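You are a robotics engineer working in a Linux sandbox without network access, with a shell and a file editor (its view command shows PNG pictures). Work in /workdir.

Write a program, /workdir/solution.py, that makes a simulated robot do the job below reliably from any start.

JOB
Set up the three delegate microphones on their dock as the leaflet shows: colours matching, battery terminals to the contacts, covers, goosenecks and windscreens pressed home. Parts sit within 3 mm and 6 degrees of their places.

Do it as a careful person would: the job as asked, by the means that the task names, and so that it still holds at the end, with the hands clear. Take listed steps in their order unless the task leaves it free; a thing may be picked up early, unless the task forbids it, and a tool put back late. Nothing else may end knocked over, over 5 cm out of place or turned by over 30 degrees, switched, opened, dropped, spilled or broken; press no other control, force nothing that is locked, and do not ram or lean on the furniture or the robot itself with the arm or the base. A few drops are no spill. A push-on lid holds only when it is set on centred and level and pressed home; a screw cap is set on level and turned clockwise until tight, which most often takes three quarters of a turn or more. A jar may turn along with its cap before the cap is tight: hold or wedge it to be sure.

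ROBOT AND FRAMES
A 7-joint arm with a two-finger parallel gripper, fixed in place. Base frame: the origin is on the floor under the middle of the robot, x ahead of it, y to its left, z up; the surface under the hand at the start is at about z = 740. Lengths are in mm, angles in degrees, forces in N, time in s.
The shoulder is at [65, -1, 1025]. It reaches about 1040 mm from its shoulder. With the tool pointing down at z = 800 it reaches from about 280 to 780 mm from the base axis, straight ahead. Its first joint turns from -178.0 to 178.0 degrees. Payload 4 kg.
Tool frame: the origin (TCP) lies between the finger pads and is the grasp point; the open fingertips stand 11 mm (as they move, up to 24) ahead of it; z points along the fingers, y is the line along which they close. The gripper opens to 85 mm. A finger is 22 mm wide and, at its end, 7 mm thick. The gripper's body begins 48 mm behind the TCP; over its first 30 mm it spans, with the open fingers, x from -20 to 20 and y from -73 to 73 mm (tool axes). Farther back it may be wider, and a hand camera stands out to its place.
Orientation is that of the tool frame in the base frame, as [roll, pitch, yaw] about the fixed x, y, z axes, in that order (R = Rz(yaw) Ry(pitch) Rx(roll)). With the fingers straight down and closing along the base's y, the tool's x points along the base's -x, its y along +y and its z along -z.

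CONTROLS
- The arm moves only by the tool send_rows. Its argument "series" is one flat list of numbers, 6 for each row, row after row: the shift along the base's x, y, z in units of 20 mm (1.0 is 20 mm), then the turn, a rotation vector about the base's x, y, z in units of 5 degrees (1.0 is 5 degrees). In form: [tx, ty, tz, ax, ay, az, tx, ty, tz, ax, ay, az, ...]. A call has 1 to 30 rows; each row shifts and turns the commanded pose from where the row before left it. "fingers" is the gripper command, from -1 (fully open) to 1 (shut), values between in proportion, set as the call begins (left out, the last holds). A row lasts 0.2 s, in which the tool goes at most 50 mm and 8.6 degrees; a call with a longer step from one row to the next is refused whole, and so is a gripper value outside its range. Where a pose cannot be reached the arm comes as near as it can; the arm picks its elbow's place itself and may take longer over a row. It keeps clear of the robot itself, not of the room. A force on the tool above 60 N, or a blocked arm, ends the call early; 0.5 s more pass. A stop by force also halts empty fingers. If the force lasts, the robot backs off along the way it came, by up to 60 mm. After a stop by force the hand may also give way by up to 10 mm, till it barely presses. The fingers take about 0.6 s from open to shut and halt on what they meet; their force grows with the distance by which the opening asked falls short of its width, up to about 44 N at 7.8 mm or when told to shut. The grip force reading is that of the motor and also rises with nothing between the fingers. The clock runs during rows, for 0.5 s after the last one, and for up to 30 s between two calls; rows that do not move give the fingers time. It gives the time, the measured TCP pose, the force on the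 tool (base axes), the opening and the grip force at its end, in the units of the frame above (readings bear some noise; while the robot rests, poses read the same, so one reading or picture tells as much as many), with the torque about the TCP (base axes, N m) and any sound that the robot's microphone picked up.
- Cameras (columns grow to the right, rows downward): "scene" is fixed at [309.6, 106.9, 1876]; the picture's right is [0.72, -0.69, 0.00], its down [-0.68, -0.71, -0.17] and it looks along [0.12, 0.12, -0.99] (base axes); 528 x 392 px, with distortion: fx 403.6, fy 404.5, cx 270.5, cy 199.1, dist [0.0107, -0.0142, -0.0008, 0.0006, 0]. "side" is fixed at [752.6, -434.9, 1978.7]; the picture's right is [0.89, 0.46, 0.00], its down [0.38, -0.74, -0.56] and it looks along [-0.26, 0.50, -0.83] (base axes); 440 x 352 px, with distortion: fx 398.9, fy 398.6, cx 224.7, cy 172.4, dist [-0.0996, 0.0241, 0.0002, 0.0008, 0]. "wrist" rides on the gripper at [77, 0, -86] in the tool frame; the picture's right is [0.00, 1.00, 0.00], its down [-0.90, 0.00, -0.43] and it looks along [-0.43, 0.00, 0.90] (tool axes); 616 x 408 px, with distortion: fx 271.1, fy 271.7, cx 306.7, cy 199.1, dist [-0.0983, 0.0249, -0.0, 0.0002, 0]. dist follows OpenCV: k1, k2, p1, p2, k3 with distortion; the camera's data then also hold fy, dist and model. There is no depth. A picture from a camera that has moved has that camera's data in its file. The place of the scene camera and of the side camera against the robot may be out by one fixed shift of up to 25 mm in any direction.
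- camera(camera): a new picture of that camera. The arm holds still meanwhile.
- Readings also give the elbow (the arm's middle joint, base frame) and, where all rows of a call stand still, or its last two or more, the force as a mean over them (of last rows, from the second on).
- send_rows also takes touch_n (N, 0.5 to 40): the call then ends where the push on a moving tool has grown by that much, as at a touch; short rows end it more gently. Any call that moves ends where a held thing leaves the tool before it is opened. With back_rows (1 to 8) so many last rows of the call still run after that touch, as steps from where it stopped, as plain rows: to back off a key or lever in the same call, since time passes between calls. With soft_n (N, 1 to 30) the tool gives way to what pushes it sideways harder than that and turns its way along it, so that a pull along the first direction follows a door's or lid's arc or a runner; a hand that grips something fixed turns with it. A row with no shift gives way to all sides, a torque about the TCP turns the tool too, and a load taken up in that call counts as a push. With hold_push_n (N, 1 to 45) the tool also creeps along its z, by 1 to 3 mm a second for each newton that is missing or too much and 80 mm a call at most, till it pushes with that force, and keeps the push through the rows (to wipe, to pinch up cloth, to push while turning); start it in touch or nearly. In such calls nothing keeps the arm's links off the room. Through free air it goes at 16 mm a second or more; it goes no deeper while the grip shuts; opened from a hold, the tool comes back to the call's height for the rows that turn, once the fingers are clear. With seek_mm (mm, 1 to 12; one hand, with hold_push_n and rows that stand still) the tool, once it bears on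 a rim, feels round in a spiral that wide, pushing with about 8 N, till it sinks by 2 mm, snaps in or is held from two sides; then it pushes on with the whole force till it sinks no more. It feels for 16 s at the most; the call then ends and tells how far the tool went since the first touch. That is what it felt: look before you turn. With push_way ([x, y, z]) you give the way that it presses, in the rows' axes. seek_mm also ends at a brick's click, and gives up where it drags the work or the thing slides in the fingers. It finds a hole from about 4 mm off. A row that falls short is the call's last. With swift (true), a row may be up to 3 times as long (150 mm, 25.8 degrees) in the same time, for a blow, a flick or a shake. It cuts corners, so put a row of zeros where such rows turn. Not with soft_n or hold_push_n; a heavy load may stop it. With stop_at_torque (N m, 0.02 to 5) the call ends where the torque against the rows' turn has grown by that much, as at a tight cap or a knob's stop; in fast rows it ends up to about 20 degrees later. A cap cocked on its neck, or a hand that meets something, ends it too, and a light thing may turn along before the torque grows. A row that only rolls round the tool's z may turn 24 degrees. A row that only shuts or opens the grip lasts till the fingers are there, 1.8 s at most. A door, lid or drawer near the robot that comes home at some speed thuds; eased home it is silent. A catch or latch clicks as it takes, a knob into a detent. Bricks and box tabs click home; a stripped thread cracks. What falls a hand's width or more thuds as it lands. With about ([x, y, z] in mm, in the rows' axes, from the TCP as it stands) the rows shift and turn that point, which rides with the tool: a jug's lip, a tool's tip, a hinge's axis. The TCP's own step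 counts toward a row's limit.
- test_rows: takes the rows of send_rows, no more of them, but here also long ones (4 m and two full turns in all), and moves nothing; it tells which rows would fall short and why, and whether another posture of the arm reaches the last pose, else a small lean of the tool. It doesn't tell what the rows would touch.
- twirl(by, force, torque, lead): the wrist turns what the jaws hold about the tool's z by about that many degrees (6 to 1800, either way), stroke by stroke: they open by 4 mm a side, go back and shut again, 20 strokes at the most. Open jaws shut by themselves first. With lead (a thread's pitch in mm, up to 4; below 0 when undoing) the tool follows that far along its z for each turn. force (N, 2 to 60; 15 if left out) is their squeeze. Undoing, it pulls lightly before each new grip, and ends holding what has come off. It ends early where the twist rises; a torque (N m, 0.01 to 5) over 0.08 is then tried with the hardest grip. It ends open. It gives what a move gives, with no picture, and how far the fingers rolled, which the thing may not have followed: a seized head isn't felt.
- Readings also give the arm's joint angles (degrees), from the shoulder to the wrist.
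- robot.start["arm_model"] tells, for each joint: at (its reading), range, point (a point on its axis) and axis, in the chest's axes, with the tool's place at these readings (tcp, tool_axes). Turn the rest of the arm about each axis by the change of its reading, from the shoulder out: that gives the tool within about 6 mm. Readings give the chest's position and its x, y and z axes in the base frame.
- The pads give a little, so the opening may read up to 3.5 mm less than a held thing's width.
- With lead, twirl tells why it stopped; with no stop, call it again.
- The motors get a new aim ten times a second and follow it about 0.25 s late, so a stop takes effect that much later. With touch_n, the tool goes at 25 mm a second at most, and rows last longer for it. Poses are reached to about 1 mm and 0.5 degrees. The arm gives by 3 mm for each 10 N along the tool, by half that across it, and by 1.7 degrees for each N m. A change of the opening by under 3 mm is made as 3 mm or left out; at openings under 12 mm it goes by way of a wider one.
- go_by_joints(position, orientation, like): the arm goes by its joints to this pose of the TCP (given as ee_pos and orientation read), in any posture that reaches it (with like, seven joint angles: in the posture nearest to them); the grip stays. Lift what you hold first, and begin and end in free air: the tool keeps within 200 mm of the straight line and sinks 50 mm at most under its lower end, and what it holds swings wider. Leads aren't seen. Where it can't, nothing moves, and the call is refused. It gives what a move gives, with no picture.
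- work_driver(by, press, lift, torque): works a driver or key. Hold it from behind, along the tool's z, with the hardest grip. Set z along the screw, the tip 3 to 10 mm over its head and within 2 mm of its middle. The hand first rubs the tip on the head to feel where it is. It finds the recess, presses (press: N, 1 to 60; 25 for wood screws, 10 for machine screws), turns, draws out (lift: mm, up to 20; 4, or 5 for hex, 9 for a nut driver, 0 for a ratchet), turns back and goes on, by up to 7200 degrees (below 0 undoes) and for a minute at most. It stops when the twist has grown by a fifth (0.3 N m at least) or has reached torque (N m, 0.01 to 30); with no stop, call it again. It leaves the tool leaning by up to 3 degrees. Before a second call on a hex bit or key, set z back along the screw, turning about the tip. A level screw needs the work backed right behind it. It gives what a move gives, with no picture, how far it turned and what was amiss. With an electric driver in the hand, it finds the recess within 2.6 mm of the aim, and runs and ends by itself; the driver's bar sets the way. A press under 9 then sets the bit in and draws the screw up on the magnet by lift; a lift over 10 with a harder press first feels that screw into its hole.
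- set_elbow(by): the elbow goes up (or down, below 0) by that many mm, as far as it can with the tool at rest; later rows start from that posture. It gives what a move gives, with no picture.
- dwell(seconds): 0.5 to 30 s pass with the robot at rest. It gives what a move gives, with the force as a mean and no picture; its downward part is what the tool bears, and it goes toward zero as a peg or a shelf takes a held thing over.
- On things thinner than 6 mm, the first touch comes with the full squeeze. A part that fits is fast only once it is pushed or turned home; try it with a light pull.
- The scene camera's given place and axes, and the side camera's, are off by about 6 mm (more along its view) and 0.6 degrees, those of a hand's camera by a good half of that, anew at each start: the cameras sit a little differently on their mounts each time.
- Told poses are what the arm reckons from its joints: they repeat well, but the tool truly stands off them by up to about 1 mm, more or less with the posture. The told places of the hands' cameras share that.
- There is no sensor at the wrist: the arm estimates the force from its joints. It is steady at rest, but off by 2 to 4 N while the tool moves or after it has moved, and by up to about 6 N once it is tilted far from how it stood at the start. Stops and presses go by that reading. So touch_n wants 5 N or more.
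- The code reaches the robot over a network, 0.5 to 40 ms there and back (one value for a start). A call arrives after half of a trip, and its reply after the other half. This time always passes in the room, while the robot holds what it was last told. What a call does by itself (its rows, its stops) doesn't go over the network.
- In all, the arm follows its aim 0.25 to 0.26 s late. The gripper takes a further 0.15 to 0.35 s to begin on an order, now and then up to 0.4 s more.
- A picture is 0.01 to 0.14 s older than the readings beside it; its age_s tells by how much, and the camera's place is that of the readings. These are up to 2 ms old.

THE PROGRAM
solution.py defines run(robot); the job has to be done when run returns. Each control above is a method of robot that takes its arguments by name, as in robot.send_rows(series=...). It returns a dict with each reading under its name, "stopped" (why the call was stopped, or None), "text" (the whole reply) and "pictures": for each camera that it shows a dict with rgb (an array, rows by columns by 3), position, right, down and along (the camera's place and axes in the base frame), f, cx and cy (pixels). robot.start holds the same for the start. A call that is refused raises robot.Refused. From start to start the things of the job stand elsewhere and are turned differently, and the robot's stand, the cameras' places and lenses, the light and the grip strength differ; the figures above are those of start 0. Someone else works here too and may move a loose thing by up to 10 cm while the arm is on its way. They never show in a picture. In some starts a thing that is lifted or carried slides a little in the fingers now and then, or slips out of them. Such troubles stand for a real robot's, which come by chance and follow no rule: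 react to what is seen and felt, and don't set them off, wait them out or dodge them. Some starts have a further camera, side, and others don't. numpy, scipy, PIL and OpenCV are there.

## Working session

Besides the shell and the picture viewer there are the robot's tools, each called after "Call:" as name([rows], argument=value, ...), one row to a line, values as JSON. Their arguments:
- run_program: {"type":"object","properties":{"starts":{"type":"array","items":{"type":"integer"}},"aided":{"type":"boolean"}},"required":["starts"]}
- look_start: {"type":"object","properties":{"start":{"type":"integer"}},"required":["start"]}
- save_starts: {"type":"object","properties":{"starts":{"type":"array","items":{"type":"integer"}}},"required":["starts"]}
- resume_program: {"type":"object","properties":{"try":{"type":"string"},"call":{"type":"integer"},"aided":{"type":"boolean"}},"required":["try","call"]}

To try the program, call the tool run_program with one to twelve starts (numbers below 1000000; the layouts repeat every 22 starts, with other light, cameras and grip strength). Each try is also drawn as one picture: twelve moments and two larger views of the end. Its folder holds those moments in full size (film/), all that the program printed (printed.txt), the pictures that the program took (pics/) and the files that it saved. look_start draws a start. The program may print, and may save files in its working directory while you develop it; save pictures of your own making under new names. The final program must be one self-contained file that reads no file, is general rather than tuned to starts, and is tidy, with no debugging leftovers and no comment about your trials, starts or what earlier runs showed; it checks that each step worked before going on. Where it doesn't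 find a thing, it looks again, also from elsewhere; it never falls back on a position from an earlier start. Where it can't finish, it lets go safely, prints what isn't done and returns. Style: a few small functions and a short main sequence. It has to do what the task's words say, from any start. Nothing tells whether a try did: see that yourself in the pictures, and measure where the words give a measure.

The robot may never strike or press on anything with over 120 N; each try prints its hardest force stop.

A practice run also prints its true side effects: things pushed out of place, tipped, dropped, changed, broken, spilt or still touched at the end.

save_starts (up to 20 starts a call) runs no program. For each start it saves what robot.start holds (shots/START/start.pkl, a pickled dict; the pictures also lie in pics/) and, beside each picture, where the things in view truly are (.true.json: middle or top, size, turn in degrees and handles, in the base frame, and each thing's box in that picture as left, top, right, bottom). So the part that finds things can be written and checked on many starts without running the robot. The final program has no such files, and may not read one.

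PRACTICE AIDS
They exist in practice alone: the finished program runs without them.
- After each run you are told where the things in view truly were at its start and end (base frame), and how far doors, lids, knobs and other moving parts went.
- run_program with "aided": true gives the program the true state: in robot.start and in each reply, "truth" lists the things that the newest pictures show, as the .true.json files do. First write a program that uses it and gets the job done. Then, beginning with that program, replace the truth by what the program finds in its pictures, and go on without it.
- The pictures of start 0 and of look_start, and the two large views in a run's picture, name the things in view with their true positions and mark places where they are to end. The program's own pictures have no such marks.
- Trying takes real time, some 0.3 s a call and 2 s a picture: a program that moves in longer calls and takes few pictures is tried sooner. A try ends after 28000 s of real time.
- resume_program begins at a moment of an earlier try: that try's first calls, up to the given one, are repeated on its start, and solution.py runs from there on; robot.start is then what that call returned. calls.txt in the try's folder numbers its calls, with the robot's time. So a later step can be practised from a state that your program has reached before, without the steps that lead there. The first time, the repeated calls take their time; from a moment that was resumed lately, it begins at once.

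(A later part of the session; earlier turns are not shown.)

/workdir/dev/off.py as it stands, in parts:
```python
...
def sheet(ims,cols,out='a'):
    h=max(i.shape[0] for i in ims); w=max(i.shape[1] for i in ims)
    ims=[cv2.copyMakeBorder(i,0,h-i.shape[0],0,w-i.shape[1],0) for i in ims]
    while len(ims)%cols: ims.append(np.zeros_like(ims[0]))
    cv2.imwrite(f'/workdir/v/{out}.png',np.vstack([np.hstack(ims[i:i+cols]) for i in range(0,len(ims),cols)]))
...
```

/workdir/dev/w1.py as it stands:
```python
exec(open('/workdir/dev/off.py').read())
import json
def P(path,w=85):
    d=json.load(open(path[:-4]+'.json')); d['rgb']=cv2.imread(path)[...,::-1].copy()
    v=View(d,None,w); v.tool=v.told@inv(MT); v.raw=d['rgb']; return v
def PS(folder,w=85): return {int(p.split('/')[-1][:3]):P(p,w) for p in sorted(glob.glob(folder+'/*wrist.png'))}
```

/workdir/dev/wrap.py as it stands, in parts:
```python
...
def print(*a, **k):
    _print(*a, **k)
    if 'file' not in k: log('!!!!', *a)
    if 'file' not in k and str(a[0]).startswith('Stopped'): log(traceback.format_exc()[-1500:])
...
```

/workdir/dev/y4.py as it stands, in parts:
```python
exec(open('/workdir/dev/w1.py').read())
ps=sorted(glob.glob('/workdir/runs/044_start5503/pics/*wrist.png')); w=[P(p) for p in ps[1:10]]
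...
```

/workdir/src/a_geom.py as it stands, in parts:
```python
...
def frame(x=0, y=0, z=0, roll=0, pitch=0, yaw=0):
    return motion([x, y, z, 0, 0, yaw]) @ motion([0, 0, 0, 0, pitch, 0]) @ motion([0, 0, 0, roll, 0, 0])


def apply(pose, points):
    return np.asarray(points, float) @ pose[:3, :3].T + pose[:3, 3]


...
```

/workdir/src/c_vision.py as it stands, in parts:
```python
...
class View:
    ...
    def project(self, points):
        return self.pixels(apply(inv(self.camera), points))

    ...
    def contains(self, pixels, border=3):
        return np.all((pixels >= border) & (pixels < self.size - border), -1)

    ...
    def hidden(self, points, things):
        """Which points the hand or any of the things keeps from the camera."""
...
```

Call:
run_program(starts=[5503,5512,5513,5514,5515,5516,5517,5518,5519,5520,5521,6600])

```text
start 5503: the program ran to its end; ended at 833 s after 462 calls; force stops 0; side effects: none; picture: runs/045_start5503/film.png
truly, at the start (base frame, mm): charging dock middle [461.0, -88.0, 751.0], turned -79.0 degrees; delegate unit middle [534.0, 124.0, 758.0], turned -85.0 degrees; block battery middle [306.0, -26.0, 749.0], turned 149.0 degrees; name plate middle [573.0, -494.0, 778.0], turned -68.0 degrees; delegate unit middle [598.0, 393.0, 758.0], turned -63.0 degrees; block battery middle [618.0, -23.0, 749.0], turned -49.0 degrees; name plate middle [522.0, -368.0, 778.0], turned -68.0 degrees; delegate unit middle [602.0, 236.0, 758.0], turned -65.0 degrees; block battery middle [306.0, 179.0, 749.0], turned 133.0 degrees; name plate middle [547.0, -431.0, 778.0], turned -68.0 degrees; battery cover middle [442.0, 352.0, 747.0], turned 2.0 degrees; gooseneck middle [606.0, -407.0, 837.0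], turned 22.0 degrees; foam windscreen middle [329.0, -324.0, 753.0], turned 142.0 degrees; battery cover middle [340.0, 342.0, 747.0], turned -104.0 degrees; gooseneck middle [632.0, -470.0, 837.0], turned 22.0 degrees; foam windscreen middle [417.0, -326.0, 753.0], turned 164.0 degrees
truly, at the end (base frame, mm): charging dock middle [461.0, -88.0, 751.0], turned -79.0 degrees; delegate unit middle [448.0, 7.0, 772.0], turned -80.0 degrees; block battery middle [468.0, -88.0, 776.0], turned -80.0 degrees; name plate middle [389.0, -3.0, 798.0], turned -80.0 degrees; delegate unit middle [465.0, -88.0, 772.0], turned -79.0 degrees; block battery middle [451.0, 7.0, 776.0], turned -79.0 degrees; name plate middle [405.0, -99.0, 798.0], turned -79.0 degrees; delegate unit middle [483.0, -180.0, 772.0], turned -79.0 degrees; block battery middle [484.0, -179.0, 776.0], turned -79.0 degrees; name plate middle [425.0, -191.0, 798.0], turned -80.0 degrees; battery cover middle [450.0, 7.0, 793.0], turned -80.0 degrees; gooseneck middle [499.0, 16.0, 857.0], turned 92.0 degrees; foam windscreen middle [499.0, 16.0, 934.0], turned 118.0 degrees; battery cover middle [467.0, -88.0, 793.0], turned -80.0 degrees; gooseneck middle [516.0, -79.0, 857.0], turned 71.0 degrees; foam windscreen middle [516.0, -79.0, 934.0], turned -138.0 degrees
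All three microphones are set up.

start 5512: the program ran to its end; ended at 990 s after 547 calls; force stops 0; side effects: none; picture: runs/045_start5512/film.png
truly, at the start (base frame, mm): charging dock middle [423.0, 239.0, 751.0], turned -94.0 degrees; delegate unit middle [580.0, 261.0, 758.0], turned 11.0 degrees; block battery middle [273.0, -121.0, 749.0], turned -100.0 degrees; name plate middle [439.0, -108.0, 778.0], turned -98.0 degrees; delegate unit middle [580.0, 596.0, 758.0], turned 158.0 degrees; block battery middle [269.0, 88.0, 749.0], turned 58.0 degrees; name plate middle [459.0, 26.0, 778.0], turned -98.0 degrees; delegate unit middle [416.0, 497.0, 758.0], turned 84.0 degrees; block battery middle [248.0, 362.0, 749.0], turned -146.0 degrees; name plate middle [449.0, -41.0, 778.0], turned -98.0 degrees; battery cover middle [252.0, 692.0, 747.0], turned -121.0 degrees; gooseneck middle [511.0, -50.0, 837.0], turned -8.0 degrees; foam windscreen middle [689.0, -187.0, 753.0], turned -77.0 degrees; battery cover middle [242.0, 444.0, 747.0], turned -33.0 degrees; gooseneck middle [502.0, -117.0, 837.0], turned -8.0 degrees; foam windscreen middle [330.0, -100.0, 753.0], turned 88.0 degrees
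truly, at the end (base frame, mm): charging dock middle [423.0, 239.0, 751.0], turned -94.0 degrees; delegate unit middle [435.0, 333.0, 772.0], turned -94.0 degrees; block battery middle [436.0, 333.0, 776.0], turned -95.0 degrees; name plate middle [375.0, 337.0, 798.0], turned -94.0 degrees; delegate unit middle [429.0, 237.0, 772.0], turned -94.0 degrees; block battery middle [432.0, 237.0, 776.0], turned -94.0 degrees; name plate middle [370.0, 241.0, 798.0], turned -94.0 degrees; delegate unit middle [422.0, 145.0, 772.0], turned -94.0 degrees; block battery middle [422.0, 144.0, 776.0], turned -93.0 degrees; name plate middle [362.0, 149.0, 798.0], turned -94.0 degrees; battery cover middle [437.0, 333.0, 793.0], turned 86.0 degrees; gooseneck middle [487.0, 330.0, 857.0], turned -4.0 degrees; foam windscreen middle [487.0, 330.0, 934.0], turned 146.0 degrees; battery cover middle [431.0, 237.0, 793.0], turned -94.0 degrees; gooseneck middle [481.0, 234.0, 857.0], turned -5.0 degrees; foam windscreen middle [481.0, 234.0, 934.0], turned 150.0 degrees
All three microphones are set up.

start 5513: the program ran to its end; ended at 837 s after 481 calls; force stops 0; side effects: none; picture: runs/045_start5513/film.png
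truly, at the start (base frame, mm): charging dock middle [641.0, 277.0, 751.0], turned -44.0 degrees; delegate unit middle [454.0, 403.0, 758.0], turned -40.0 degrees; block battery middle [576.0, 53.0, 749.0], turned -35.0 degrees; name plate middle [837.0, -85.0, 778.0], turned -52.0 degrees; delegate unit middle [208.0, 411.0, 758.0], turned -27.0 degrees; block battery middle [444.0, 92.0, 749.0], turned -96.0 degrees; name plate middle [754.0, 22.0, 778.0], turned -52.0 degrees; delegate unit middle [472.0, 566.0, 758.0], turned -44.0 degrees; block battery middle [336.0, 266.0, 749.0], turned -123.0 degrees; name plate middle [796.0, -32.0, 778.0], turned -52.0 degrees; battery cover middle [134.0, 510.0, 747.0], turned 138.0 degrees; gooseneck middle [845.0, 7.0, 837.0], turned 38.0 degrees; foam windscreen middle [638.0, -93.0, 753.0], turned -161.0 degrees; battery cover middle [308.0, 372.0, 747.0], turned -136.0 degrees; gooseneck middle [887.0, -47.0, 837.0], turned 38.0 degrees; foam windscreen middle [661.0, 41.0, 753.0], turned 136.0 degrees
truly, at the end (base frame, mm): charging dock middle [642.0, 277.0, 751.0], turned -44.0 degrees; delegate unit middle [578.0, 347.0, 772.0], turned -44.0 degrees; block battery middle [580.0, 348.0, 776.0], turned -44.0 degrees; name plate middle [536.0, 305.0, 798.0], turned -44.0 degrees; delegate unit middle [645.0, 281.0, 772.0], turned -44.0 degrees; block battery middle [646.0, 282.0, 776.0], turned -43.0 degrees; name plate middle [604.0, 238.0, 798.0], turned -44.0 degrees; delegate unit middle [713.0, 215.0, 772.0], turned -44.0 degrees; block battery middle [715.0, 215.0, 776.0], turned -44.0 degrees; name plate middle [673.0, 172.0, 798.0], turned -44.0 degrees; battery cover middle [579.0, 349.0, 793.0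], turned 136.0 degrees; gooseneck middle [614.0, 385.0, 857.0], turned 69.0 degrees; foam windscreen middle [614.0, 385.0, 934.0], turned 155.0 degrees; battery cover middle [647.0, 283.0, 793.0], turned 136.0 degrees; gooseneck middle [682.0, 319.0, 857.0], turned 84.0 degrees; foam windscreen middle [682.0, 319.0, 934.0], turned -90.0 degrees
All three microphones are set up.

start 5514: the program ran to its end; ended at 1056 s after 563 calls; force stops 0; side effects: none; picture: runs/045_start5514/film.png
truly, at the start (base frame, mm): charging dock middle [442.0, 329.0, 751.0], turned -47.0 degrees; delegate unit middle [233.0, 450.0, 758.0], turned 141.0 degrees; block battery middle [560.0, 124.0, 749.0], turned 128.0 degrees; name plate middle [732.0, 94.0, 778.0], turned -48.0 degrees; delegate unit middle [246.0, 789.0, 758.0], turned 15.0 degrees; block battery middle [262.0, 278.0, 749.0], turned 104.0 degrees; name plate middle [641.0, 195.0, 778.0], turned -48.0 degrees; delegate unit middle [317.0, 638.0, 758.0], turned -50.0 degrees; block battery middle [289.0, 197.0, 749.0], turned 55.0 degrees; name plate middle [686.0, 145.0, 778.0], turned -48.0 degrees; battery cover middle [1.0, 482.0, 747.0], turned -118.0 degrees; gooseneck middle [733.0, 187.0, 837.0], turned 42.0 degrees; foam windscreen middle [430.0, 58.0, 753.0], turned -109.0 degrees; battery cover middle [121.0, 554.0, 747.0], turned -171.0 degrees; gooseneck middle [779.0, 137.0, 837.0], turned 42.0 degrees; foam windscreen middle [410.0, 163.0, 753.0], turned -135.0 degrees
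truly, at the end (base frame, mm): charging dock middle [442.0, 329.0, 751.0], turned -47.0 degrees; delegate unit middle [382.0, 402.0, 772.0], turned -47.0 degrees; block battery middle [383.0, 402.0, 776.0], turned -47.0 degrees; name plate middle [339.0, 362.0, 798.0], turned -47.0 degrees; delegate unit middle [446.0, 332.0, 772.0], turned -47.0 degrees; block battery middle [510.0, 264.0, 776.0], turned -47.0 degrees; name plate middle [402.0, 292.0, 798.0], turned -47.0 degrees; delegate unit middle [509.0, 263.0, 772.0], turned -48.0 degrees; block battery middle [447.0, 333.0, 776.0], turned -48.0 degrees; name plate middle [464.0, 221.0, 798.0], turned -48.0 degrees; battery cover middle [384.0, 403.0, 793.0], turned 133.0 degrees; gooseneck middle [420.0, 437.0, 857.0], turned 103.0 degrees; foam windscreen middle [420.0, 437.0, 934.0], turned -170.0 degrees; battery cover middle [448.0, 333.0, 793.0], turned 132.0 degrees; gooseneck middle [484.0, 367.0, 857.0], turned 81.0 degrees; foam windscreen middle [484.0, 367.0, 934.0], turned -92.0 degrees
plate (green): it slipped in the fingers
plate (green): it slipped in the fingers
All three microphones are set up.

start 5515: the program ran to its end; ended at 1071 s after 568 calls; force stops 0; side effects: none; picture: runs/045_start5515/film.png
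truly, at the start (base frame, mm): charging dock middle [488.0, 315.0, 751.0], turned -42.0 degrees; delegate unit middle [309.0, 633.0, 758.0], turned 155.0 degrees; block battery middle [335.0, 210.0, 749.0], turned 94.0 degrees; name plate middle [774.0, 57.0, 778.0], turned -42.0 degrees; delegate unit middle [69.0, 676.0, 758.0], turned -121.0 degrees; block battery middle [434.0, 169.0, 749.0], turned -179.0 degrees; name plate middle [672.0, 148.0, 778.0], turned -42.0 degrees; delegate unit middle [164.0, 520.0, 758.0], turned -163.0 degrees; block battery middle [245.0, 295.0, 749.0], turned 106.0 degrees; name plate middle [723.0, 103.0, 778.0], turned -42.0 degrees; battery cover middle [257.0, 405.0, 747.0], turned 23.0 degrees; gooseneck middle [765.0, 150.0, 837.0], turned 48.0 degrees; foam windscreen middle [398.0, 97.0, 753.0], turned -125.0 degrees; battery cover middle [113.0, 392.0, 747.0], turned 0.0 degrees; gooseneck middle [816.0, 104.0, 837.0], turned 48.0 degrees; foam windscreen middle [672.0, -70.0, 753.0], turned 61.0 degrees
truly, at the end (base frame, mm): charging dock middle [488.0, 315.0, 751.0], turned -42.0 degrees; delegate unit middle [421.0, 383.0, 772.0], turned -42.0 degrees; block battery middle [491.0, 320.0, 776.0], turned -41.0 degrees; name plate middle [381.0, 338.0, 798.0], turned -42.0 degrees; delegate unit middle [491.0, 319.0, 772.0], turned -42.0 degrees; block battery middle [423.0, 385.0, 776.0], turned -42.0 degrees; name plate middle [450.0, 275.0, 798.0], turned -42.0 degrees; delegate unit middle [563.0, 255.0, 772.0], turned -42.0 degrees; block battery middle [564.0, 256.0, 776.0], turned -42.0 degrees; name plate middle [522.0, 211.0, 798.0], turned -42.0 degrees; battery cover middle [423.0, 384.0, 793.0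], turned -42.0 degrees; gooseneck middle [456.0, 421.0, 857.0], turned 82.0 degrees; foam windscreen middle [456.0, 421.0, 934.0], turned 158.0 degrees; battery cover middle [492.0, 321.0, 793.0], turned -42.0 degrees; gooseneck middle [525.0, 358.0, 857.0], turned 86.0 degrees; foam windscreen middle [525.0, 358.0, 934.0], turned -87.0 degrees
battery (green): the fingers did not close on it
All three microphones are set up.

start 5516: the program ran to its end; ended at 1048 s after 579 calls; force stops 0; side effects: none; picture: runs/045_start5516/film.png
truly, at the start (base frame, mm): charging dock middle [485.0, 394.0, 751.0], turned -57.0 degrees; delegate unit middle [287.0, 509.0, 758.0], turned -32.0 degrees; block battery middle [419.0, 250.0, 749.0], turned 33.0 degrees; name plate middle [693.0, 90.0, 778.0], turned -43.0 degrees; delegate unit middle [118.0, 714.0, 758.0], turned -77.0 degrees; block battery middle [488.0, 151.0, 749.0], turned 42.0 degrees; name plate middle [594.0, 182.0, 778.0], turned -43.0 degrees; delegate unit middle [283.0, 692.0, 758.0], turned -24.0 degrees; block battery middle [448.0, 91.0, 749.0], turned 10.0 degrees; name plate middle [644.0, 136.0, 778.0], turned -43.0 degrees; battery cover middle [28.0, 591.0, 747.0], turned -89.0 degrees; gooseneck middle [687.0, 182.0, 837.0], turned 47.0 degrees; foam windscreen middle [559.0, -13.0, 753.0], turned 165.0 degrees; battery cover middle [164.0, 570.0, 747.0], turned -16.0 degrees; gooseneck middle [736.0, 136.0, 837.0], turned 47.0 degrees; foam windscreen middle [673.0, 2.0, 753.0], turned 134.0 degrees
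truly, at the end (base frame, mm): charging dock middle [485.0, 394.0, 751.0], turned -57.0 degrees; delegate unit middle [438.0, 477.0, 772.0], turned -56.0 degrees; block battery middle [440.0, 479.0, 776.0], turned -57.0 degrees; name plate middle [389.0, 443.0, 798.0], turned 124.0 degrees; delegate unit middle [490.0, 397.0, 772.0], turned -56.0 degrees; block battery middle [493.0, 398.0, 776.0], turned -56.0 degrees; name plate middle [440.0, 365.0, 798.0], turned -57.0 degrees; delegate unit middle [542.0, 319.0, 772.0], turned -57.0 degrees; block battery middle [544.0, 320.0, 776.0], turned -55.0 degrees; name plate middle [492.0, 287.0, 798.0], turned -57.0 degrees; battery cover middle [440.0, 478.0, 793.0], turned 124.0 degrees; gooseneck middle [481.0, 506.0, 857.0], turned 32.0 degrees; foam windscreen middle [481.0, 506.0, 934.0], turned 166.0 degrees; battery cover middle [492.0, 399.0, 793.0], turned -56.0 degrees; gooseneck middle [534.0, 426.0, 857.0], turned 113.0 degrees; foam windscreen middle [534.0, 426.0, 934.0], turned 169.0 degrees
cover (red): it slipped in the fingers
plate (red): it slipped in the fingers
All three microphones are set up.

start 5517: the program ran to its end; ended at 1040 s after 558 calls; force stops 0; side effects: none; picture: runs/045_start5517/film.png
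truly, at the start (base frame, mm): charging dock middle [441.0, 386.0, 751.0], turned 123.0 degrees; delegate unit middle [284.0, 247.0, 758.0], turned -26.0 degrees; block battery middle [395.0, 165.0, 749.0], turned -67.0 degrees; name plate middle [700.0, 9.0, 778.0], turned -62.0 degrees; delegate unit middle [108.0, 590.0, 758.0], turned 44.0 degrees; block battery middle [413.0, 58.0, 749.0], turned 101.0 degrees; name plate middle [635.0, 128.0, 778.0], turned -62.0 degrees; delegate unit middle [319.0, 586.0, 758.0], turned -27.0 degrees; block battery middle [488.0, 76.0, 749.0], turned -120.0 degrees; name plate middle [668.0, 69.0, 778.0], turned -62.0 degrees; battery cover middle [59.0, 494.0, 747.0], turned 114.0 degrees; gooseneck middle [723.0, 99.0, 837.0], turned 28.0 degrees; foam windscreen middle [787.0, 211.0, 753.0], turned -56.0 degrees; battery cover middle [134.0, 414.0, 747.0], turned -45.0 degrees; gooseneck middle [755.0, 39.0, 837.0], turned 28.0 degrees; foam windscreen middle [435.0, 129.0, 753.0], turned -131.0 degrees
truly, at the end (base frame, mm): charging dock middle [441.0, 386.0, 751.0], turned 123.0 degrees; delegate unit middle [490.0, 303.0, 772.0], turned 123.0 degrees; block battery middle [438.0, 382.0, 776.0], turned 123.0 degrees; name plate middle [542.0, 335.0, 798.0], turned 123.0 degrees; delegate unit middle [439.0, 383.0, 772.0], turned 123.0 degrees; block battery middle [490.0, 302.0, 776.0], turned 123.0 degrees; name plate middle [490.0, 415.0, 798.0], turned 123.0 degrees; delegate unit middle [388.0, 463.0, 772.0], turned 123.0 degrees; block battery middle [385.0, 461.0, 776.0], turned 123.0 degrees; name plate middle [439.0, 496.0, 798.0], turned 123.0 degrees; battery cover middle [489.0, 302.0, 793.0],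 turned 123.0 degrees; gooseneck middle [447.0, 275.0, 857.0], turned 51.0 degrees; foam windscreen middle [447.0, 275.0, 934.0], turned -44.0 degrees; battery cover middle [437.0, 382.0, 793.0], turned -57.0 degrees; gooseneck middle [395.0, 355.0, 857.0], turned 85.0 degrees; foam windscreen middle [395.0, 355.0, 934.0], turned -178.0 degrees
unit (red): it is not where it was
cover (green): it slipped in the fingers
plate (green): it slipped in the fingers
All three microphones are set up.

start 5518: the program ran to its end; ended at 938 s after 515 calls; force stops 0; side effects: none; picture: runs/045_start5518/film.png
truly, at the start (base frame, mm): charging dock middle [561.0, 65.0, 751.0], turned 0.0 degrees; delegate unit middle [588.0, 288.0, 758.0], turned -93.0 degrees; block battery middle [348.0, 131.0, 749.0], turned 88.0 degrees; name plate middle [505.0, -294.0, 778.0], turned -92.0 degrees; delegate unit middle [543.0, 591.0, 758.0], turned 142.0 degrees; block battery middle [381.0, -123.0, 749.0], turned -180.0 degrees; name plate middle [511.0, -158.0, 778.0], turned -92.0 degrees; delegate unit middle [537.0, 405.0, 758.0], turned 107.0 degrees; block battery middle [343.0, 340.0, 749.0], turned 48.0 degrees; name plate middle [508.0, -226.0, 778.0], turned -92.0 degrees; battery cover middle [427.0, 535.0, 747.0], turned 168.0 degrees; gooseneck middle [571.0, -228.0, 837.0], turned -2.0 degrees; foam windscreen middle [746.0, -281.0, 753.0], turned -171.0 degrees; battery cover middle [578.0, 205.0, 747.0], turned -171.0 degrees; gooseneck middle [568.0, -296.0, 837.0], turned -2.0 degrees; foam windscreen middle [364.0, -334.0, 753.0], turned -120.0 degrees
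truly, at the end (base frame, mm): charging dock middle [561.0, 65.0, 751.0], turned 0.0 degrees; delegate unit middle [467.0, 70.0, 772.0], turned -1.0 degrees; block battery middle [466.0, 73.0, 776.0], turned -1.0 degrees; name plate middle [465.0, 9.0, 798.0], turned -1.0 degrees; delegate unit middle [562.0, 69.0, 772.0], turned 0.0 degrees; block battery middle [562.0, 70.0, 776.0], turned 1.0 degrees; name plate middle [561.0, 9.0, 798.0], turned -1.0 degrees; delegate unit middle [656.0, 69.0, 772.0], turned 0.0 degrees; block battery middle [657.0, 71.0, 776.0], turned -1.0 degrees; name plate middle [656.0, 8.0, 798.0], turned 0.0 degrees; battery cover middle [467.0, 72.0, 793.0], turned 179.0 degrees; gooseneck middle [467.0, 122.0, 857.0], turned 88.0 degrees; foam windscreen middle [467.0, 122.0, 934.0], turned 124.0 degrees; battery cover middle [562.0, 71.0, 793.0], turned 179.0 degrees; gooseneck middle [562.0, 121.0, 857.0], turned 92.0 degrees; foam windscreen middle [562.0, 121.0, 934.0], turned -94.0 degrees
battery (blue): the fingers did not close on it
All three microphones are set up.

start 5519: the program ran to its end; ended at 917 s after 496 calls; force stops 0; side effects: none; picture: runs/045_start5519/film.png
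truly, at the start (base frame, mm): charging dock middle [463.0, 330.0, 751.0], turned -50.0 degrees; delegate unit middle [311.0, 460.0, 758.0], turned -45.0 degrees; block battery middle [727.0, -48.0, 749.0], turned -63.0 degrees; name plate middle [673.0, 33.0, 778.0], turned -40.0 degrees; delegate unit middle [29.0, 528.0, 758.0], turned 24.0 degrees; block battery middle [419.0, 102.0, 749.0], turned 29.0 degrees; name plate middle [569.0, 121.0, 778.0], turned -40.0 degrees; delegate unit middle [202.0, 568.0, 758.0], turned -122.0 degrees; block battery middle [352.0, 236.0, 749.0], turned 140.0 degrees; name plate middle [621.0, 77.0, 778.0], turned -40.0 degrees; battery cover middle [130.0, 727.0, 747.0], turned 113.0 degrees; gooseneck middle [662.0, 125.0, 837.0], turned 50.0 degrees; foam windscreen middle [781.0, 170.0, 753.0], turned 95.0 degrees; battery cover middle [66.0, 646.0, 747.0], turned 108.0 degrees; gooseneck middle [713.0, 81.0, 837.0], turned 50.0 degrees; foam windscreen middle [707.0, 297.0, 753.0], turned 49.0 degrees
truly, at the end (base frame, mm): charging dock middle [463.0, 330.0, 751.0], turned -50.0 degrees; delegate unit middle [406.0, 406.0, 772.0], turned -50.0 degrees; block battery middle [530.0, 262.0, 776.0], turned -50.0 degrees; name plate middle [360.0, 367.0, 798.0], turned -50.0 degrees; delegate unit middle [468.0, 333.0, 772.0], turned -50.0 degrees; block battery middle [468.0, 334.0, 776.0], turned -49.0 degrees; name plate middle [421.0, 295.0, 798.0], turned -50.0 degrees; delegate unit middle [528.0, 260.0, 772.0], turned -50.0 degrees; block battery middle [408.0, 407.0, 776.0], turned -50.0 degrees; name plate middle [483.0, 221.0, 798.0], turned -50.0 degrees; battery cover middle [408.0, 408.0, 793.0],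 turned 130.0 degrees; gooseneck middle [446.0, 440.0, 857.0], turned 136.0 degrees; foam windscreen middle [446.0, 440.0, 934.0], turned 165.0 degrees; battery cover middle [469.0, 334.0, 793.0], turned 130.0 degrees; gooseneck middle [508.0, 366.0, 857.0], turned 119.0 degrees; foam windscreen middle [508.0, 366.0, 934.0], turned -95.0 degrees
cover (green): the fingers did not close on it
gooseneck (red): it slipped in the fingers
All three microphones are set up.

start 5520: the program ran to its end; ended at 900 s after 494 calls; force stops 0; side effects: none; picture: runs/045_start5520/film.png
truly, at the start (base frame, mm): charging dock middle [542.0, 356.0, 751.0], turned -43.0 degrees; delegate unit middle [399.0, 524.0, 758.0], turned 149.0 degrees; block battery middle [505.0, 145.0, 749.0], turned 18.0 degrees; name plate middle [761.0, 44.0, 778.0], turned -48.0 degrees; delegate unit middle [286.0, 683.0, 758.0], turned -49.0 degrees; block battery middle [400.0, 288.0, 749.0], turned -86.0 degrees; name plate middle [670.0, 145.0, 778.0], turned -48.0 degrees; delegate unit middle [130.0, 602.0, 758.0], turned 138.0 degrees; block battery middle [605.0, 70.0, 749.0], turned 53.0 degrees; name plate middle [716.0, 95.0, 778.0], turned -48.0 degrees; battery cover middle [200.0, 360.0, 747.0], turned -121.0 degrees; gooseneck middle [763.0, 137.0, 837.0], turned 42.0 degrees; foam windscreen middle [719.0, -85.0, 753.0], turned 164.0 degrees; battery cover middle [280.0, 443.0, 747.0], turned 27.0 degrees; gooseneck middle [808.0, 86.0, 837.0], turned 42.0 degrees; foam windscreen middle [304.0, 198.0, 753.0], turned 95.0 degrees
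truly, at the end (base frame, mm): charging dock middle [542.0, 356.0, 751.0], turned -43.0 degrees; delegate unit middle [477.0, 425.0, 772.0], turned -44.0 degrees; block battery middle [546.0, 360.0, 776.0], turned -43.0 degrees; name plate middle [435.0, 382.0, 798.0], turned -44.0 degrees; delegate unit middle [544.0, 358.0, 772.0], turned -43.0 degrees; block battery middle [478.0, 427.0, 776.0], turned -44.0 degrees; name plate middle [503.0, 315.0, 798.0], turned -44.0 degrees; delegate unit middle [614.0, 295.0, 772.0], turned -43.0 degrees; block battery middle [615.0, 296.0, 776.0], turned -42.0 degrees; name plate middle [573.0, 251.0, 798.0], turned -43.0 degrees; battery cover middle [478.0, 426.0, 793.0], turned 136.0 degrees; gooseneck middle [513.0, 463.0, 857.0], turned 88.0 degrees; foam windscreen middle [513.0, 463.0, 934.0], turned 154.0 degrees; battery cover middle [546.0, 360.0, 793.0], turned -43.0 degrees; gooseneck middle [580.0, 396.0, 857.0], turned 69.0 degrees; foam windscreen middle [580.0, 396.0, 934.0], turned -88.0 degrees
unit (blue): the fingers met something
All three microphones are set up.

start 5521: the program ran to its end; ended at 1112 s after 581 calls; force stops 0; side effects: none; picture: runs/045_start5521/film.png
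truly, at the start (base frame, mm): charging dock middle [556.0, 352.0, 751.0], turned 134.0 degrees; delegate unit middle [357.0, 455.0, 758.0], turned -43.0 degrees; block battery middle [455.0, 84.0, 749.0], turned 56.0 degrees; name plate middle [764.0, 76.0, 778.0], turned -54.0 degrees; delegate unit middle [232.0, 682.0, 758.0], turned -143.0 degrees; block battery middle [498.0, 200.0, 749.0], turned -72.0 degrees; name plate middle [684.0, 185.0, 778.0], turned -54.0 degrees; delegate unit middle [337.0, 551.0, 758.0], turned -46.0 degrees; block battery middle [434.0, 249.0, 749.0], turned 79.0 degrees; name plate middle [724.0, 131.0, 778.0], turned -54.0 degrees; battery cover middle [197.0, 562.0, 747.0], turned -121.0 degrees; gooseneck middle [775.0, 168.0, 837.0], turned 36.0 degrees; foam windscreen middle [584.0, 49.0, 753.0], turned 123.0 degrees; battery cover middle [129.0, 461.0, 747.0], turned 53.0 degrees; gooseneck middle [815.0, 113.0, 837.0], turned 36.0 degrees; foam windscreen middle [666.0, 28.0, 753.0], turned -82.0 degrees
truly, at the end (base frame, mm): charging dock middle [556.0, 353.0, 751.0], turned 134.0 degrees; delegate unit middle [621.0, 282.0, 772.0], turned 134.0 degrees; block battery middle [485.0, 418.0, 776.0], turned 134.0 degrees; name plate middle [665.0, 323.0, 798.0], turned 134.0 degrees; delegate unit middle [554.0, 350.0, 772.0], turned 134.0 degrees; block battery middle [619.0, 279.0, 776.0], turned 134.0 degrees; name plate middle [597.0, 391.0, 798.0], turned 134.0 degrees; delegate unit middle [487.0, 418.0, 772.0], turned 134.0 degrees; block battery middle [552.0, 348.0, 776.0], turned 135.0 degrees; name plate middle [532.0, 459.0, 798.0], turned 133.0 degrees; battery cover middle [619.0, 280.0, 793.0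], turned 134.0 degrees; gooseneck middle [583.0, 245.0, 857.0], turned 49.0 degrees; foam windscreen middle [583.0, 245.0, 934.0], turned -110.0 degrees; battery cover middle [553.0, 348.0, 793.0], turned -46.0 degrees; gooseneck middle [517.0, 314.0, 857.0], turned 62.0 degrees; foam windscreen middle [517.0, 314.0, 934.0], turned 121.0 degrees
unit (red): it slipped in the fingers
unit (red): it slipped in the fingers
windscreen (red): it slipped in the fingers
windscreen (green): it was pushed out of the fingers
plate (green): it slipped in the fingers
All three microphones are set up.

start 6600: the program ran to its end; ended at 1056 s after 541 calls; force stops 0; side effects: none; picture: runs/045_start6600/film.png
truly, at the start (base frame, mm): charging dock middle [497.0, 249.0, 751.0], turned -45.0 degrees; delegate unit middle [372.0, 449.0, 758.0], turned -47.0 degrees; block battery middle [466.0, 31.0, 749.0], turned -166.0 degrees; name plate middle [748.0, 15.0, 778.0], turned -45.0 degrees; delegate unit middle [261.0, 666.0, 758.0], turned -169.0 degrees; block battery middle [301.0, 228.0, 749.0], turned -62.0 degrees; name plate middle [652.0, 112.0, 778.0], turned -45.0 degrees; delegate unit middle [217.0, 475.0, 758.0], turned -29.0 degrees; block battery middle [345.0, 161.0, 749.0], turned 125.0 degrees; name plate middle [700.0, 63.0, 778.0], turned -45.0 degrees; battery cover middle [26.0, 444.0, 747.0], turned 54.0 degrees; gooseneck middle [745.0, 108.0, 837.0], turned 45.0 degrees; foam windscreen middle [633.0, 26.0, 753.0], turned -74.0 degrees; battery cover middle [222.0, 289.0, 747.0], turned 155.0 degrees; gooseneck middle [793.0, 60.0, 837.0], turned 45.0 degrees; foam windscreen middle [659.0, -65.0, 753.0], turned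 -119.0 degrees
truly, at the end (base frame, mm): charging dock middle [497.0, 249.0, 751.0], turned -45.0 degrees; delegate unit middle [433.0, 320.0, 772.0], turned -46.0 degrees; block battery middle [501.0, 255.0, 776.0], turned -45.0 degrees; name plate middle [390.0, 277.0, 798.0], turned -46.0 degrees; delegate unit middle [501.0, 253.0, 772.0], turned -45.0 degrees; block battery middle [568.0, 187.0, 776.0], turned -45.0 degrees; name plate middle [457.0, 211.0, 798.0], turned -45.0 degrees; delegate unit middle [567.0, 186.0, 772.0], turned -45.0 degrees; block battery middle [435.0, 320.0, 776.0], turned -46.0 degrees; name plate middle [524.0, 143.0, 798.0], turned -45.0 degrees; battery cover middle [435.0, 321.0, 793.0], turned -46.0 degrees; gooseneck middle [471.0, 356.0, 857.0], turned 81.0 degrees; foam windscreen middle [471.0, 356.0, 934.0], turned 174.0 degrees; battery cover middle [502.0, 254.0, 793.0], turned 135.0 degrees; gooseneck middle [538.0, 289.0, 857.0], turned 83.0 degrees; foam windscreen middle [538.0, 289.0, 934.0], turned -86.0 degrees
unit (blue): it slipped in the fingers
unit (blue): the fingers did not close on it
battery (red): it slipped in the fingers
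cover (blue): it slipped in the fingers
All three microphones are set up.
```

```bash
cd /workdir && cat dev/ends2.py; echo ----; cat dev/ends3.py; echo ----; cat dev/probe.py; ls runs/045_start5521 runs/045_start5521/film; OMP_NUM_THREADS=1 python dev/ends2.py 045
```

```text
# the wrist view at the end of each run (lower right of film.png), side by side
import sys,glob,cv2,numpy as np
ims=[]
for d in sorted(glob.glob(f'/workdir/runs/{sys.argv[1]}*')):
    f=cv2.imread(d+'/film.png'); im=cv2.resize(f[600:,640:],(480,300),interpolation=cv2.INTER_AREA); cv2.putText(im,d.split('start')[-1],(5,290),0,.7,(255,255,255),2); ims.append(im)
while len(ims)%3: ims.append(0*ims[0])
cv2.imwrite('/workdir/v/a.png',np.vstack([np.hstack(ims[i:i+3]) for i in range(0,len(ims),3)]))
----
# the last of the program's wrist pictures that shows most of the blue windscreen's surroundings
import sys,glob,cv2,numpy as np
ims=[]
for r in sys.argv[1:]:
    d=glob.glob(f'/workdir/runs/*start{r}')[-1]; ps=sorted(glob.glob(d+'/pics/*wrist.png'))
    for p in (ps[-6],ps[-5],ps[-3]):
        im=cv2.resize(cv2.imread(p),(462,306)); cv2.putText(im,r+' '+p.split('/')[-1][:3],(5,20),0,.6,(0,255,255),2); ims.append(im)
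cv2.imwrite('/workdir/v/a.png',np.vstack([np.hstack(ims[i:i+3]) for i in range(0,len(ims),3)]))
ims=[]
for r in sys.argv[1:]:
    d=glob.glob(f'/workdir/runs/*start{r}')[-1]; ims.append(cv2.imread(sorted(glob.glob(d+'/film/*.png'))[-1]))
cv2.imwrite('/workdir/v/b.png',np.hstack(ims))
----
def run(robot):
    seen = {}
    def note(r):
        for t in r['truth']: seen[(t['name'], tuple(t['centre']))] = t
    for c in ('scene', 'wrist'):
        note(robot.camera(camera=c))
    print('tilts', len(seen), [(t['name'], t['centre'][2], t['tilt']) for t in seen.values() if t['tilt'] or 'plate' in t['name']])
runs/045_start5521:
calls.txt
film
film.png
pics
printed.txt
solution.py

runs/045_start5521/film:
00_0s.png
01_41s.png
02_106s.png
03_158s.png
04_202s.png
05_280s.png
06_348s.png
07_485s.png
08_602s.png
09_745s.png
10_1032s.png
11_1112s.png
```

View /workdir/v/a.png

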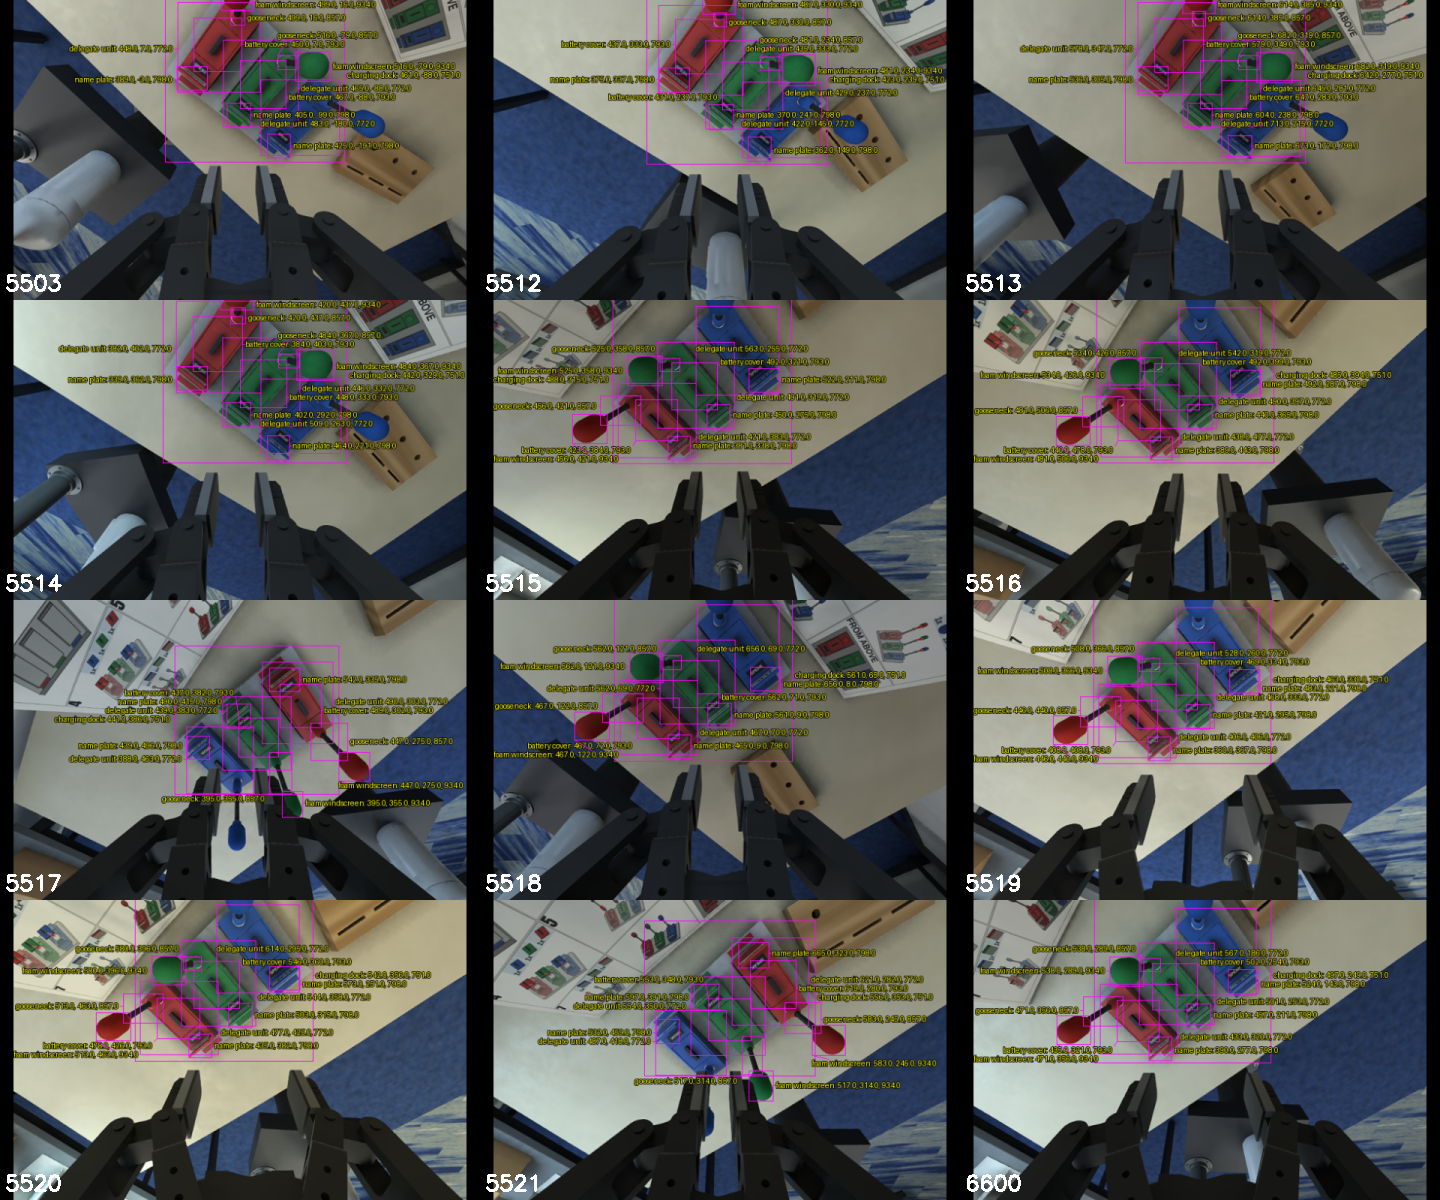

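```bash
cd /workdir && cat > dev/y6.py <<'EOF'
# for each run, the late wrist picture that shows the blue windscreen best, cropped round it
exec(open('/workdir/dev/w1.py').read())
U={5503:(483,-180,-79),5512:(422,145,-94),5513:(713,215,-44),5514:(509,263,-48),5515:(563,255,-42),5516:(542,319,-57),5517:(388,463,123),5518:(656,69,0),5519:(528,260,-50),5520:(614,295,-43),5521:(487,418,134),6600:(567,186,-45)}
ims=[]
for r,(x,y,a) in U.items():
    d=glob.glob(f'/workdir/runs/045_start{r}')[-1]; ps=sorted(glob.glob(d+'/pics/*wrist.png'))[-22:]
    tip=apply(frame(x,y,0,yaw=a),[0,52,934]); mid=apply(frame(x,y,0,yaw=a),[0,30,850]); best=None
    for p in ps:
        v=P(p); q=v.project(np.array([tip,mid])); 
        if v.contains(q,25).all() and not v.hidden(np.array([tip]),[]).any(): best=(p,v,q)
    if best is None: print(r,'none'); continue
    p,v,q=best; c=np.clip(q.mean(0),130,v.size-130).astype(int); im=cv2.resize(v.raw[c[1]-130:c[1]+130,c[0]-130:c[0]+130,::-1],None,fx=1.5,fy=1.5,interpolation=cv2.INTER_CUBIC)
    cv2.circle(im,tuple(((q[0]-c+130)*1.5).astype(int).tolist()),3,(0,255,255),-1); cv2.putText(im,f'{r} '+p.split('/')[-1][:3],(5,20),0,.6,(0,255,255),2); ims.append(im)
sheet(ims,4)
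EOF
OMP_NUM_THREADS=1 python dev/y6.py
```

```text
5517 none
5521 none
```

View /workdir/v/a.png

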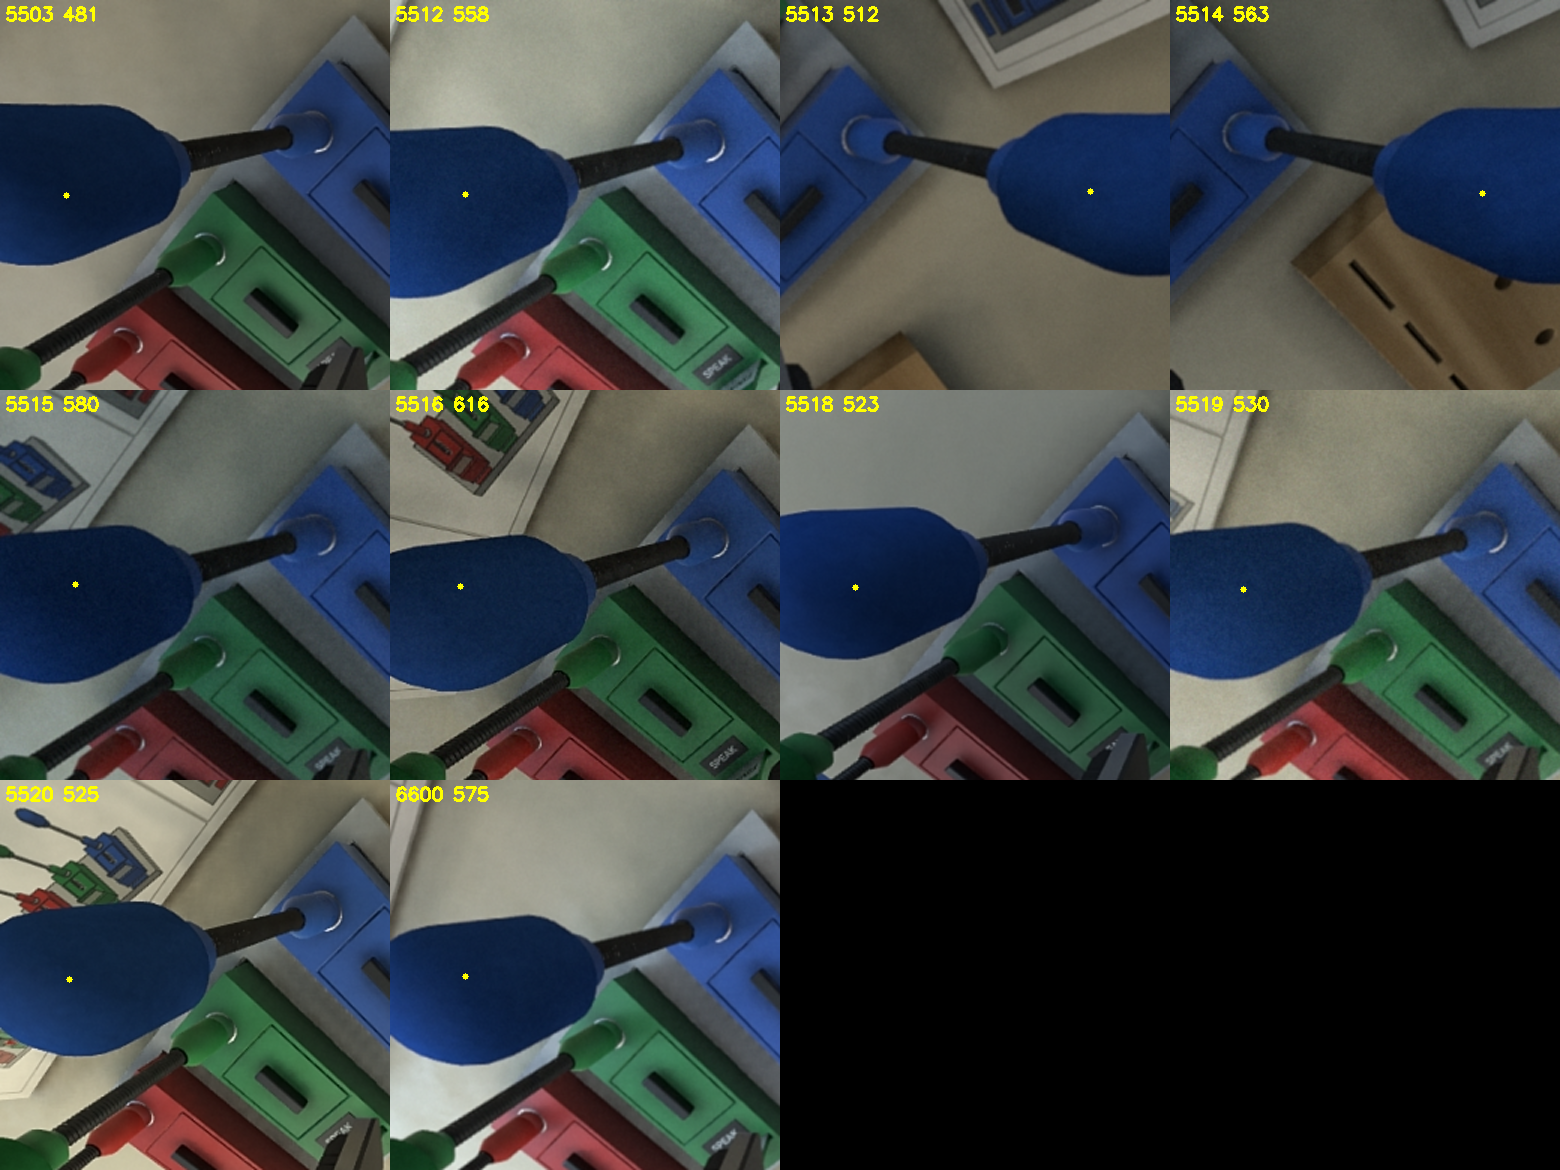

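```bash
cd /workdir && cmp solution.py keep/solution_045.py && cp dev/probe.py solution.py && for r in 5514 5516 5517 5521; do tail -1 runs/045_start$r/calls.txt; done
```

```text
563 1055.9 s send_rows
579 1047.8 s send_rows
558 1039.8 s send_rows
581 1112.4 s send_rows
```

Call:
resume_program(try="045_start5514", call=563, aided=true)

```text
start 5514: the program ran to its end; ended at 1056 s after 2 calls; force stops 0; side effects: none; picture: runs/046_start5514/film.png
truly, at the start (base frame, mm): charging dock middle [442.0, 329.0, 751.0], turned -47.0 degrees; delegate unit middle [233.0, 450.0, 758.0], turned 141.0 degrees; block battery middle [560.0, 124.0, 749.0], turned 128.0 degrees; name plate middle [732.0, 94.0, 778.0], turned -48.0 degrees; delegate unit middle [246.0, 789.0, 758.0], turned 15.0 degrees; block battery middle [262.0, 278.0, 749.0], turned 104.0 degrees; name plate middle [641.0, 195.0, 778.0], turned -48.0 degrees; delegate unit middle [317.0, 638.0, 758.0], turned -50.0 degrees; block battery middle [289.0, 197.0, 749.0], turned 55.0 degrees; name plate middle [686.0, 145.0, 778.0], turned -48.0 degrees; battery cover middle [1.0, 482.0, 747.0], turned -118.0 degrees; gooseneck middle [733.0, 187.0, 837.0], turned 42.0 degrees; foam windscreen middle [430.0, 58.0, 753.0], turned -109.0 degrees; battery cover middle [121.0, 554.0, 747.0], turned -171.0 degrees; gooseneck middle [779.0, 137.0, 837.0], turned 42.0 degrees; foam windscreen middle [410.0, 163.0, 753.0], turned -135.0 degrees
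truly, at the end (base frame, mm): charging dock middle [442.0, 329.0, 751.0], turned -47.0 degrees; delegate unit middle [382.0, 402.0, 772.0], turned -47.0 degrees; block battery middle [383.0, 402.0, 776.0], turned -47.0 degrees; name plate middle [339.0, 362.0, 798.0], turned -47.0 degrees; delegate unit middle [446.0, 332.0, 772.0], turned -47.0 degrees; block battery middle [510.0, 264.0, 776.0], turned -47.0 degrees; name plate middle [402.0, 292.0, 798.0], turned -47.0 degrees; delegate unit middle [509.0, 263.0, 772.0], turned -48.0 degrees; block battery middle [447.0, 333.0, 776.0], turned -48.0 degrees; name plate middle [464.0, 221.0, 798.0], turned -48.0 degrees; battery cover middle [384.0, 403.0, 793.0], turned 133.0 degrees; gooseneck middle [420.0, 437.0, 857.0], turned 103.0 degrees; foam windscreen middle [420.0, 437.0, 934.0], turned -170.0 degrees; battery cover middle [448.0, 333.0, 793.0], turned 132.0 degrees; gooseneck middle [484.0, 367.0, 857.0], turned 81.0 degrees; foam windscreen middle [484.0, 367.0, 934.0], turned -92.0 degrees
tilts 16 [('name plate', 798.0, 2), ('name plate', 798.0, 0), ('name plate', 798.0, 3)]
```

Call:
resume_program(try="045_start5516", call=579, aided=true)

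```text
start 5516: the program ran to its end; ended at 1048 s after 2 calls; force stops 0; side effects: none; picture: runs/047_start5516/film.png
truly, at the start (base frame, mm): charging dock middle [485.0, 394.0, 751.0], turned -57.0 degrees; delegate unit middle [287.0, 509.0, 758.0], turned -32.0 degrees; block battery middle [419.0, 250.0, 749.0], turned 33.0 degrees; name plate middle [693.0, 90.0, 778.0], turned -43.0 degrees; delegate unit middle [118.0, 714.0, 758.0], turned -77.0 degrees; block battery middle [488.0, 151.0, 749.0], turned 42.0 degrees; name plate middle [594.0, 182.0, 778.0], turned -43.0 degrees; delegate unit middle [283.0, 692.0, 758.0], turned -24.0 degrees; block battery middle [448.0, 91.0, 749.0], turned 10.0 degrees; name plate middle [644.0, 136.0, 778.0], turned -43.0 degrees; battery cover middle [28.0, 591.0, 747.0], turned -89.0 degrees; gooseneck middle [687.0, 182.0, 837.0], turned 47.0 degrees; foam windscreen middle [559.0, -13.0, 753.0], turned 165.0 degrees; battery cover middle [164.0, 570.0, 747.0], turned -16.0 degrees; gooseneck middle [736.0, 136.0, 837.0], turned 47.0 degrees; foam windscreen middle [673.0, 2.0, 753.0], turned 134.0 degrees
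truly, at the end (base frame, mm): charging dock middle [485.0, 394.0, 751.0], turned -57.0 degrees; delegate unit middle [438.0, 477.0, 772.0], turned -56.0 degrees; block battery middle [440.0, 479.0, 776.0], turned -57.0 degrees; name plate middle [389.0, 443.0, 798.0], turned 124.0 degrees; delegate unit middle [490.0, 397.0, 772.0], turned -56.0 degrees; block battery middle [493.0, 398.0, 776.0], turned -56.0 degrees; name plate middle [440.0, 365.0, 798.0], turned -57.0 degrees; delegate unit middle [542.0, 319.0, 772.0], turned -57.0 degrees; block battery middle [544.0, 320.0, 776.0], turned -55.0 degrees; name plate middle [492.0, 287.0, 798.0], turned -57.0 degrees; battery cover middle [440.0, 478.0, 793.0], turned 124.0 degrees; gooseneck middle [481.0, 506.0, 857.0], turned 32.0 degrees; foam windscreen middle [481.0, 506.0, 934.0], turned 166.0 degrees; battery cover middle [492.0, 399.0, 793.0], turned -56.0 degrees; gooseneck middle [534.0, 426.0, 857.0], turned 113.0 degrees; foam windscreen middle [534.0, 426.0, 934.0], turned 169.0 degrees
tilts 16 [('name plate', 798.0, 0), ('name plate', 798.0, 0), ('name plate', 798.0, 2)]
```

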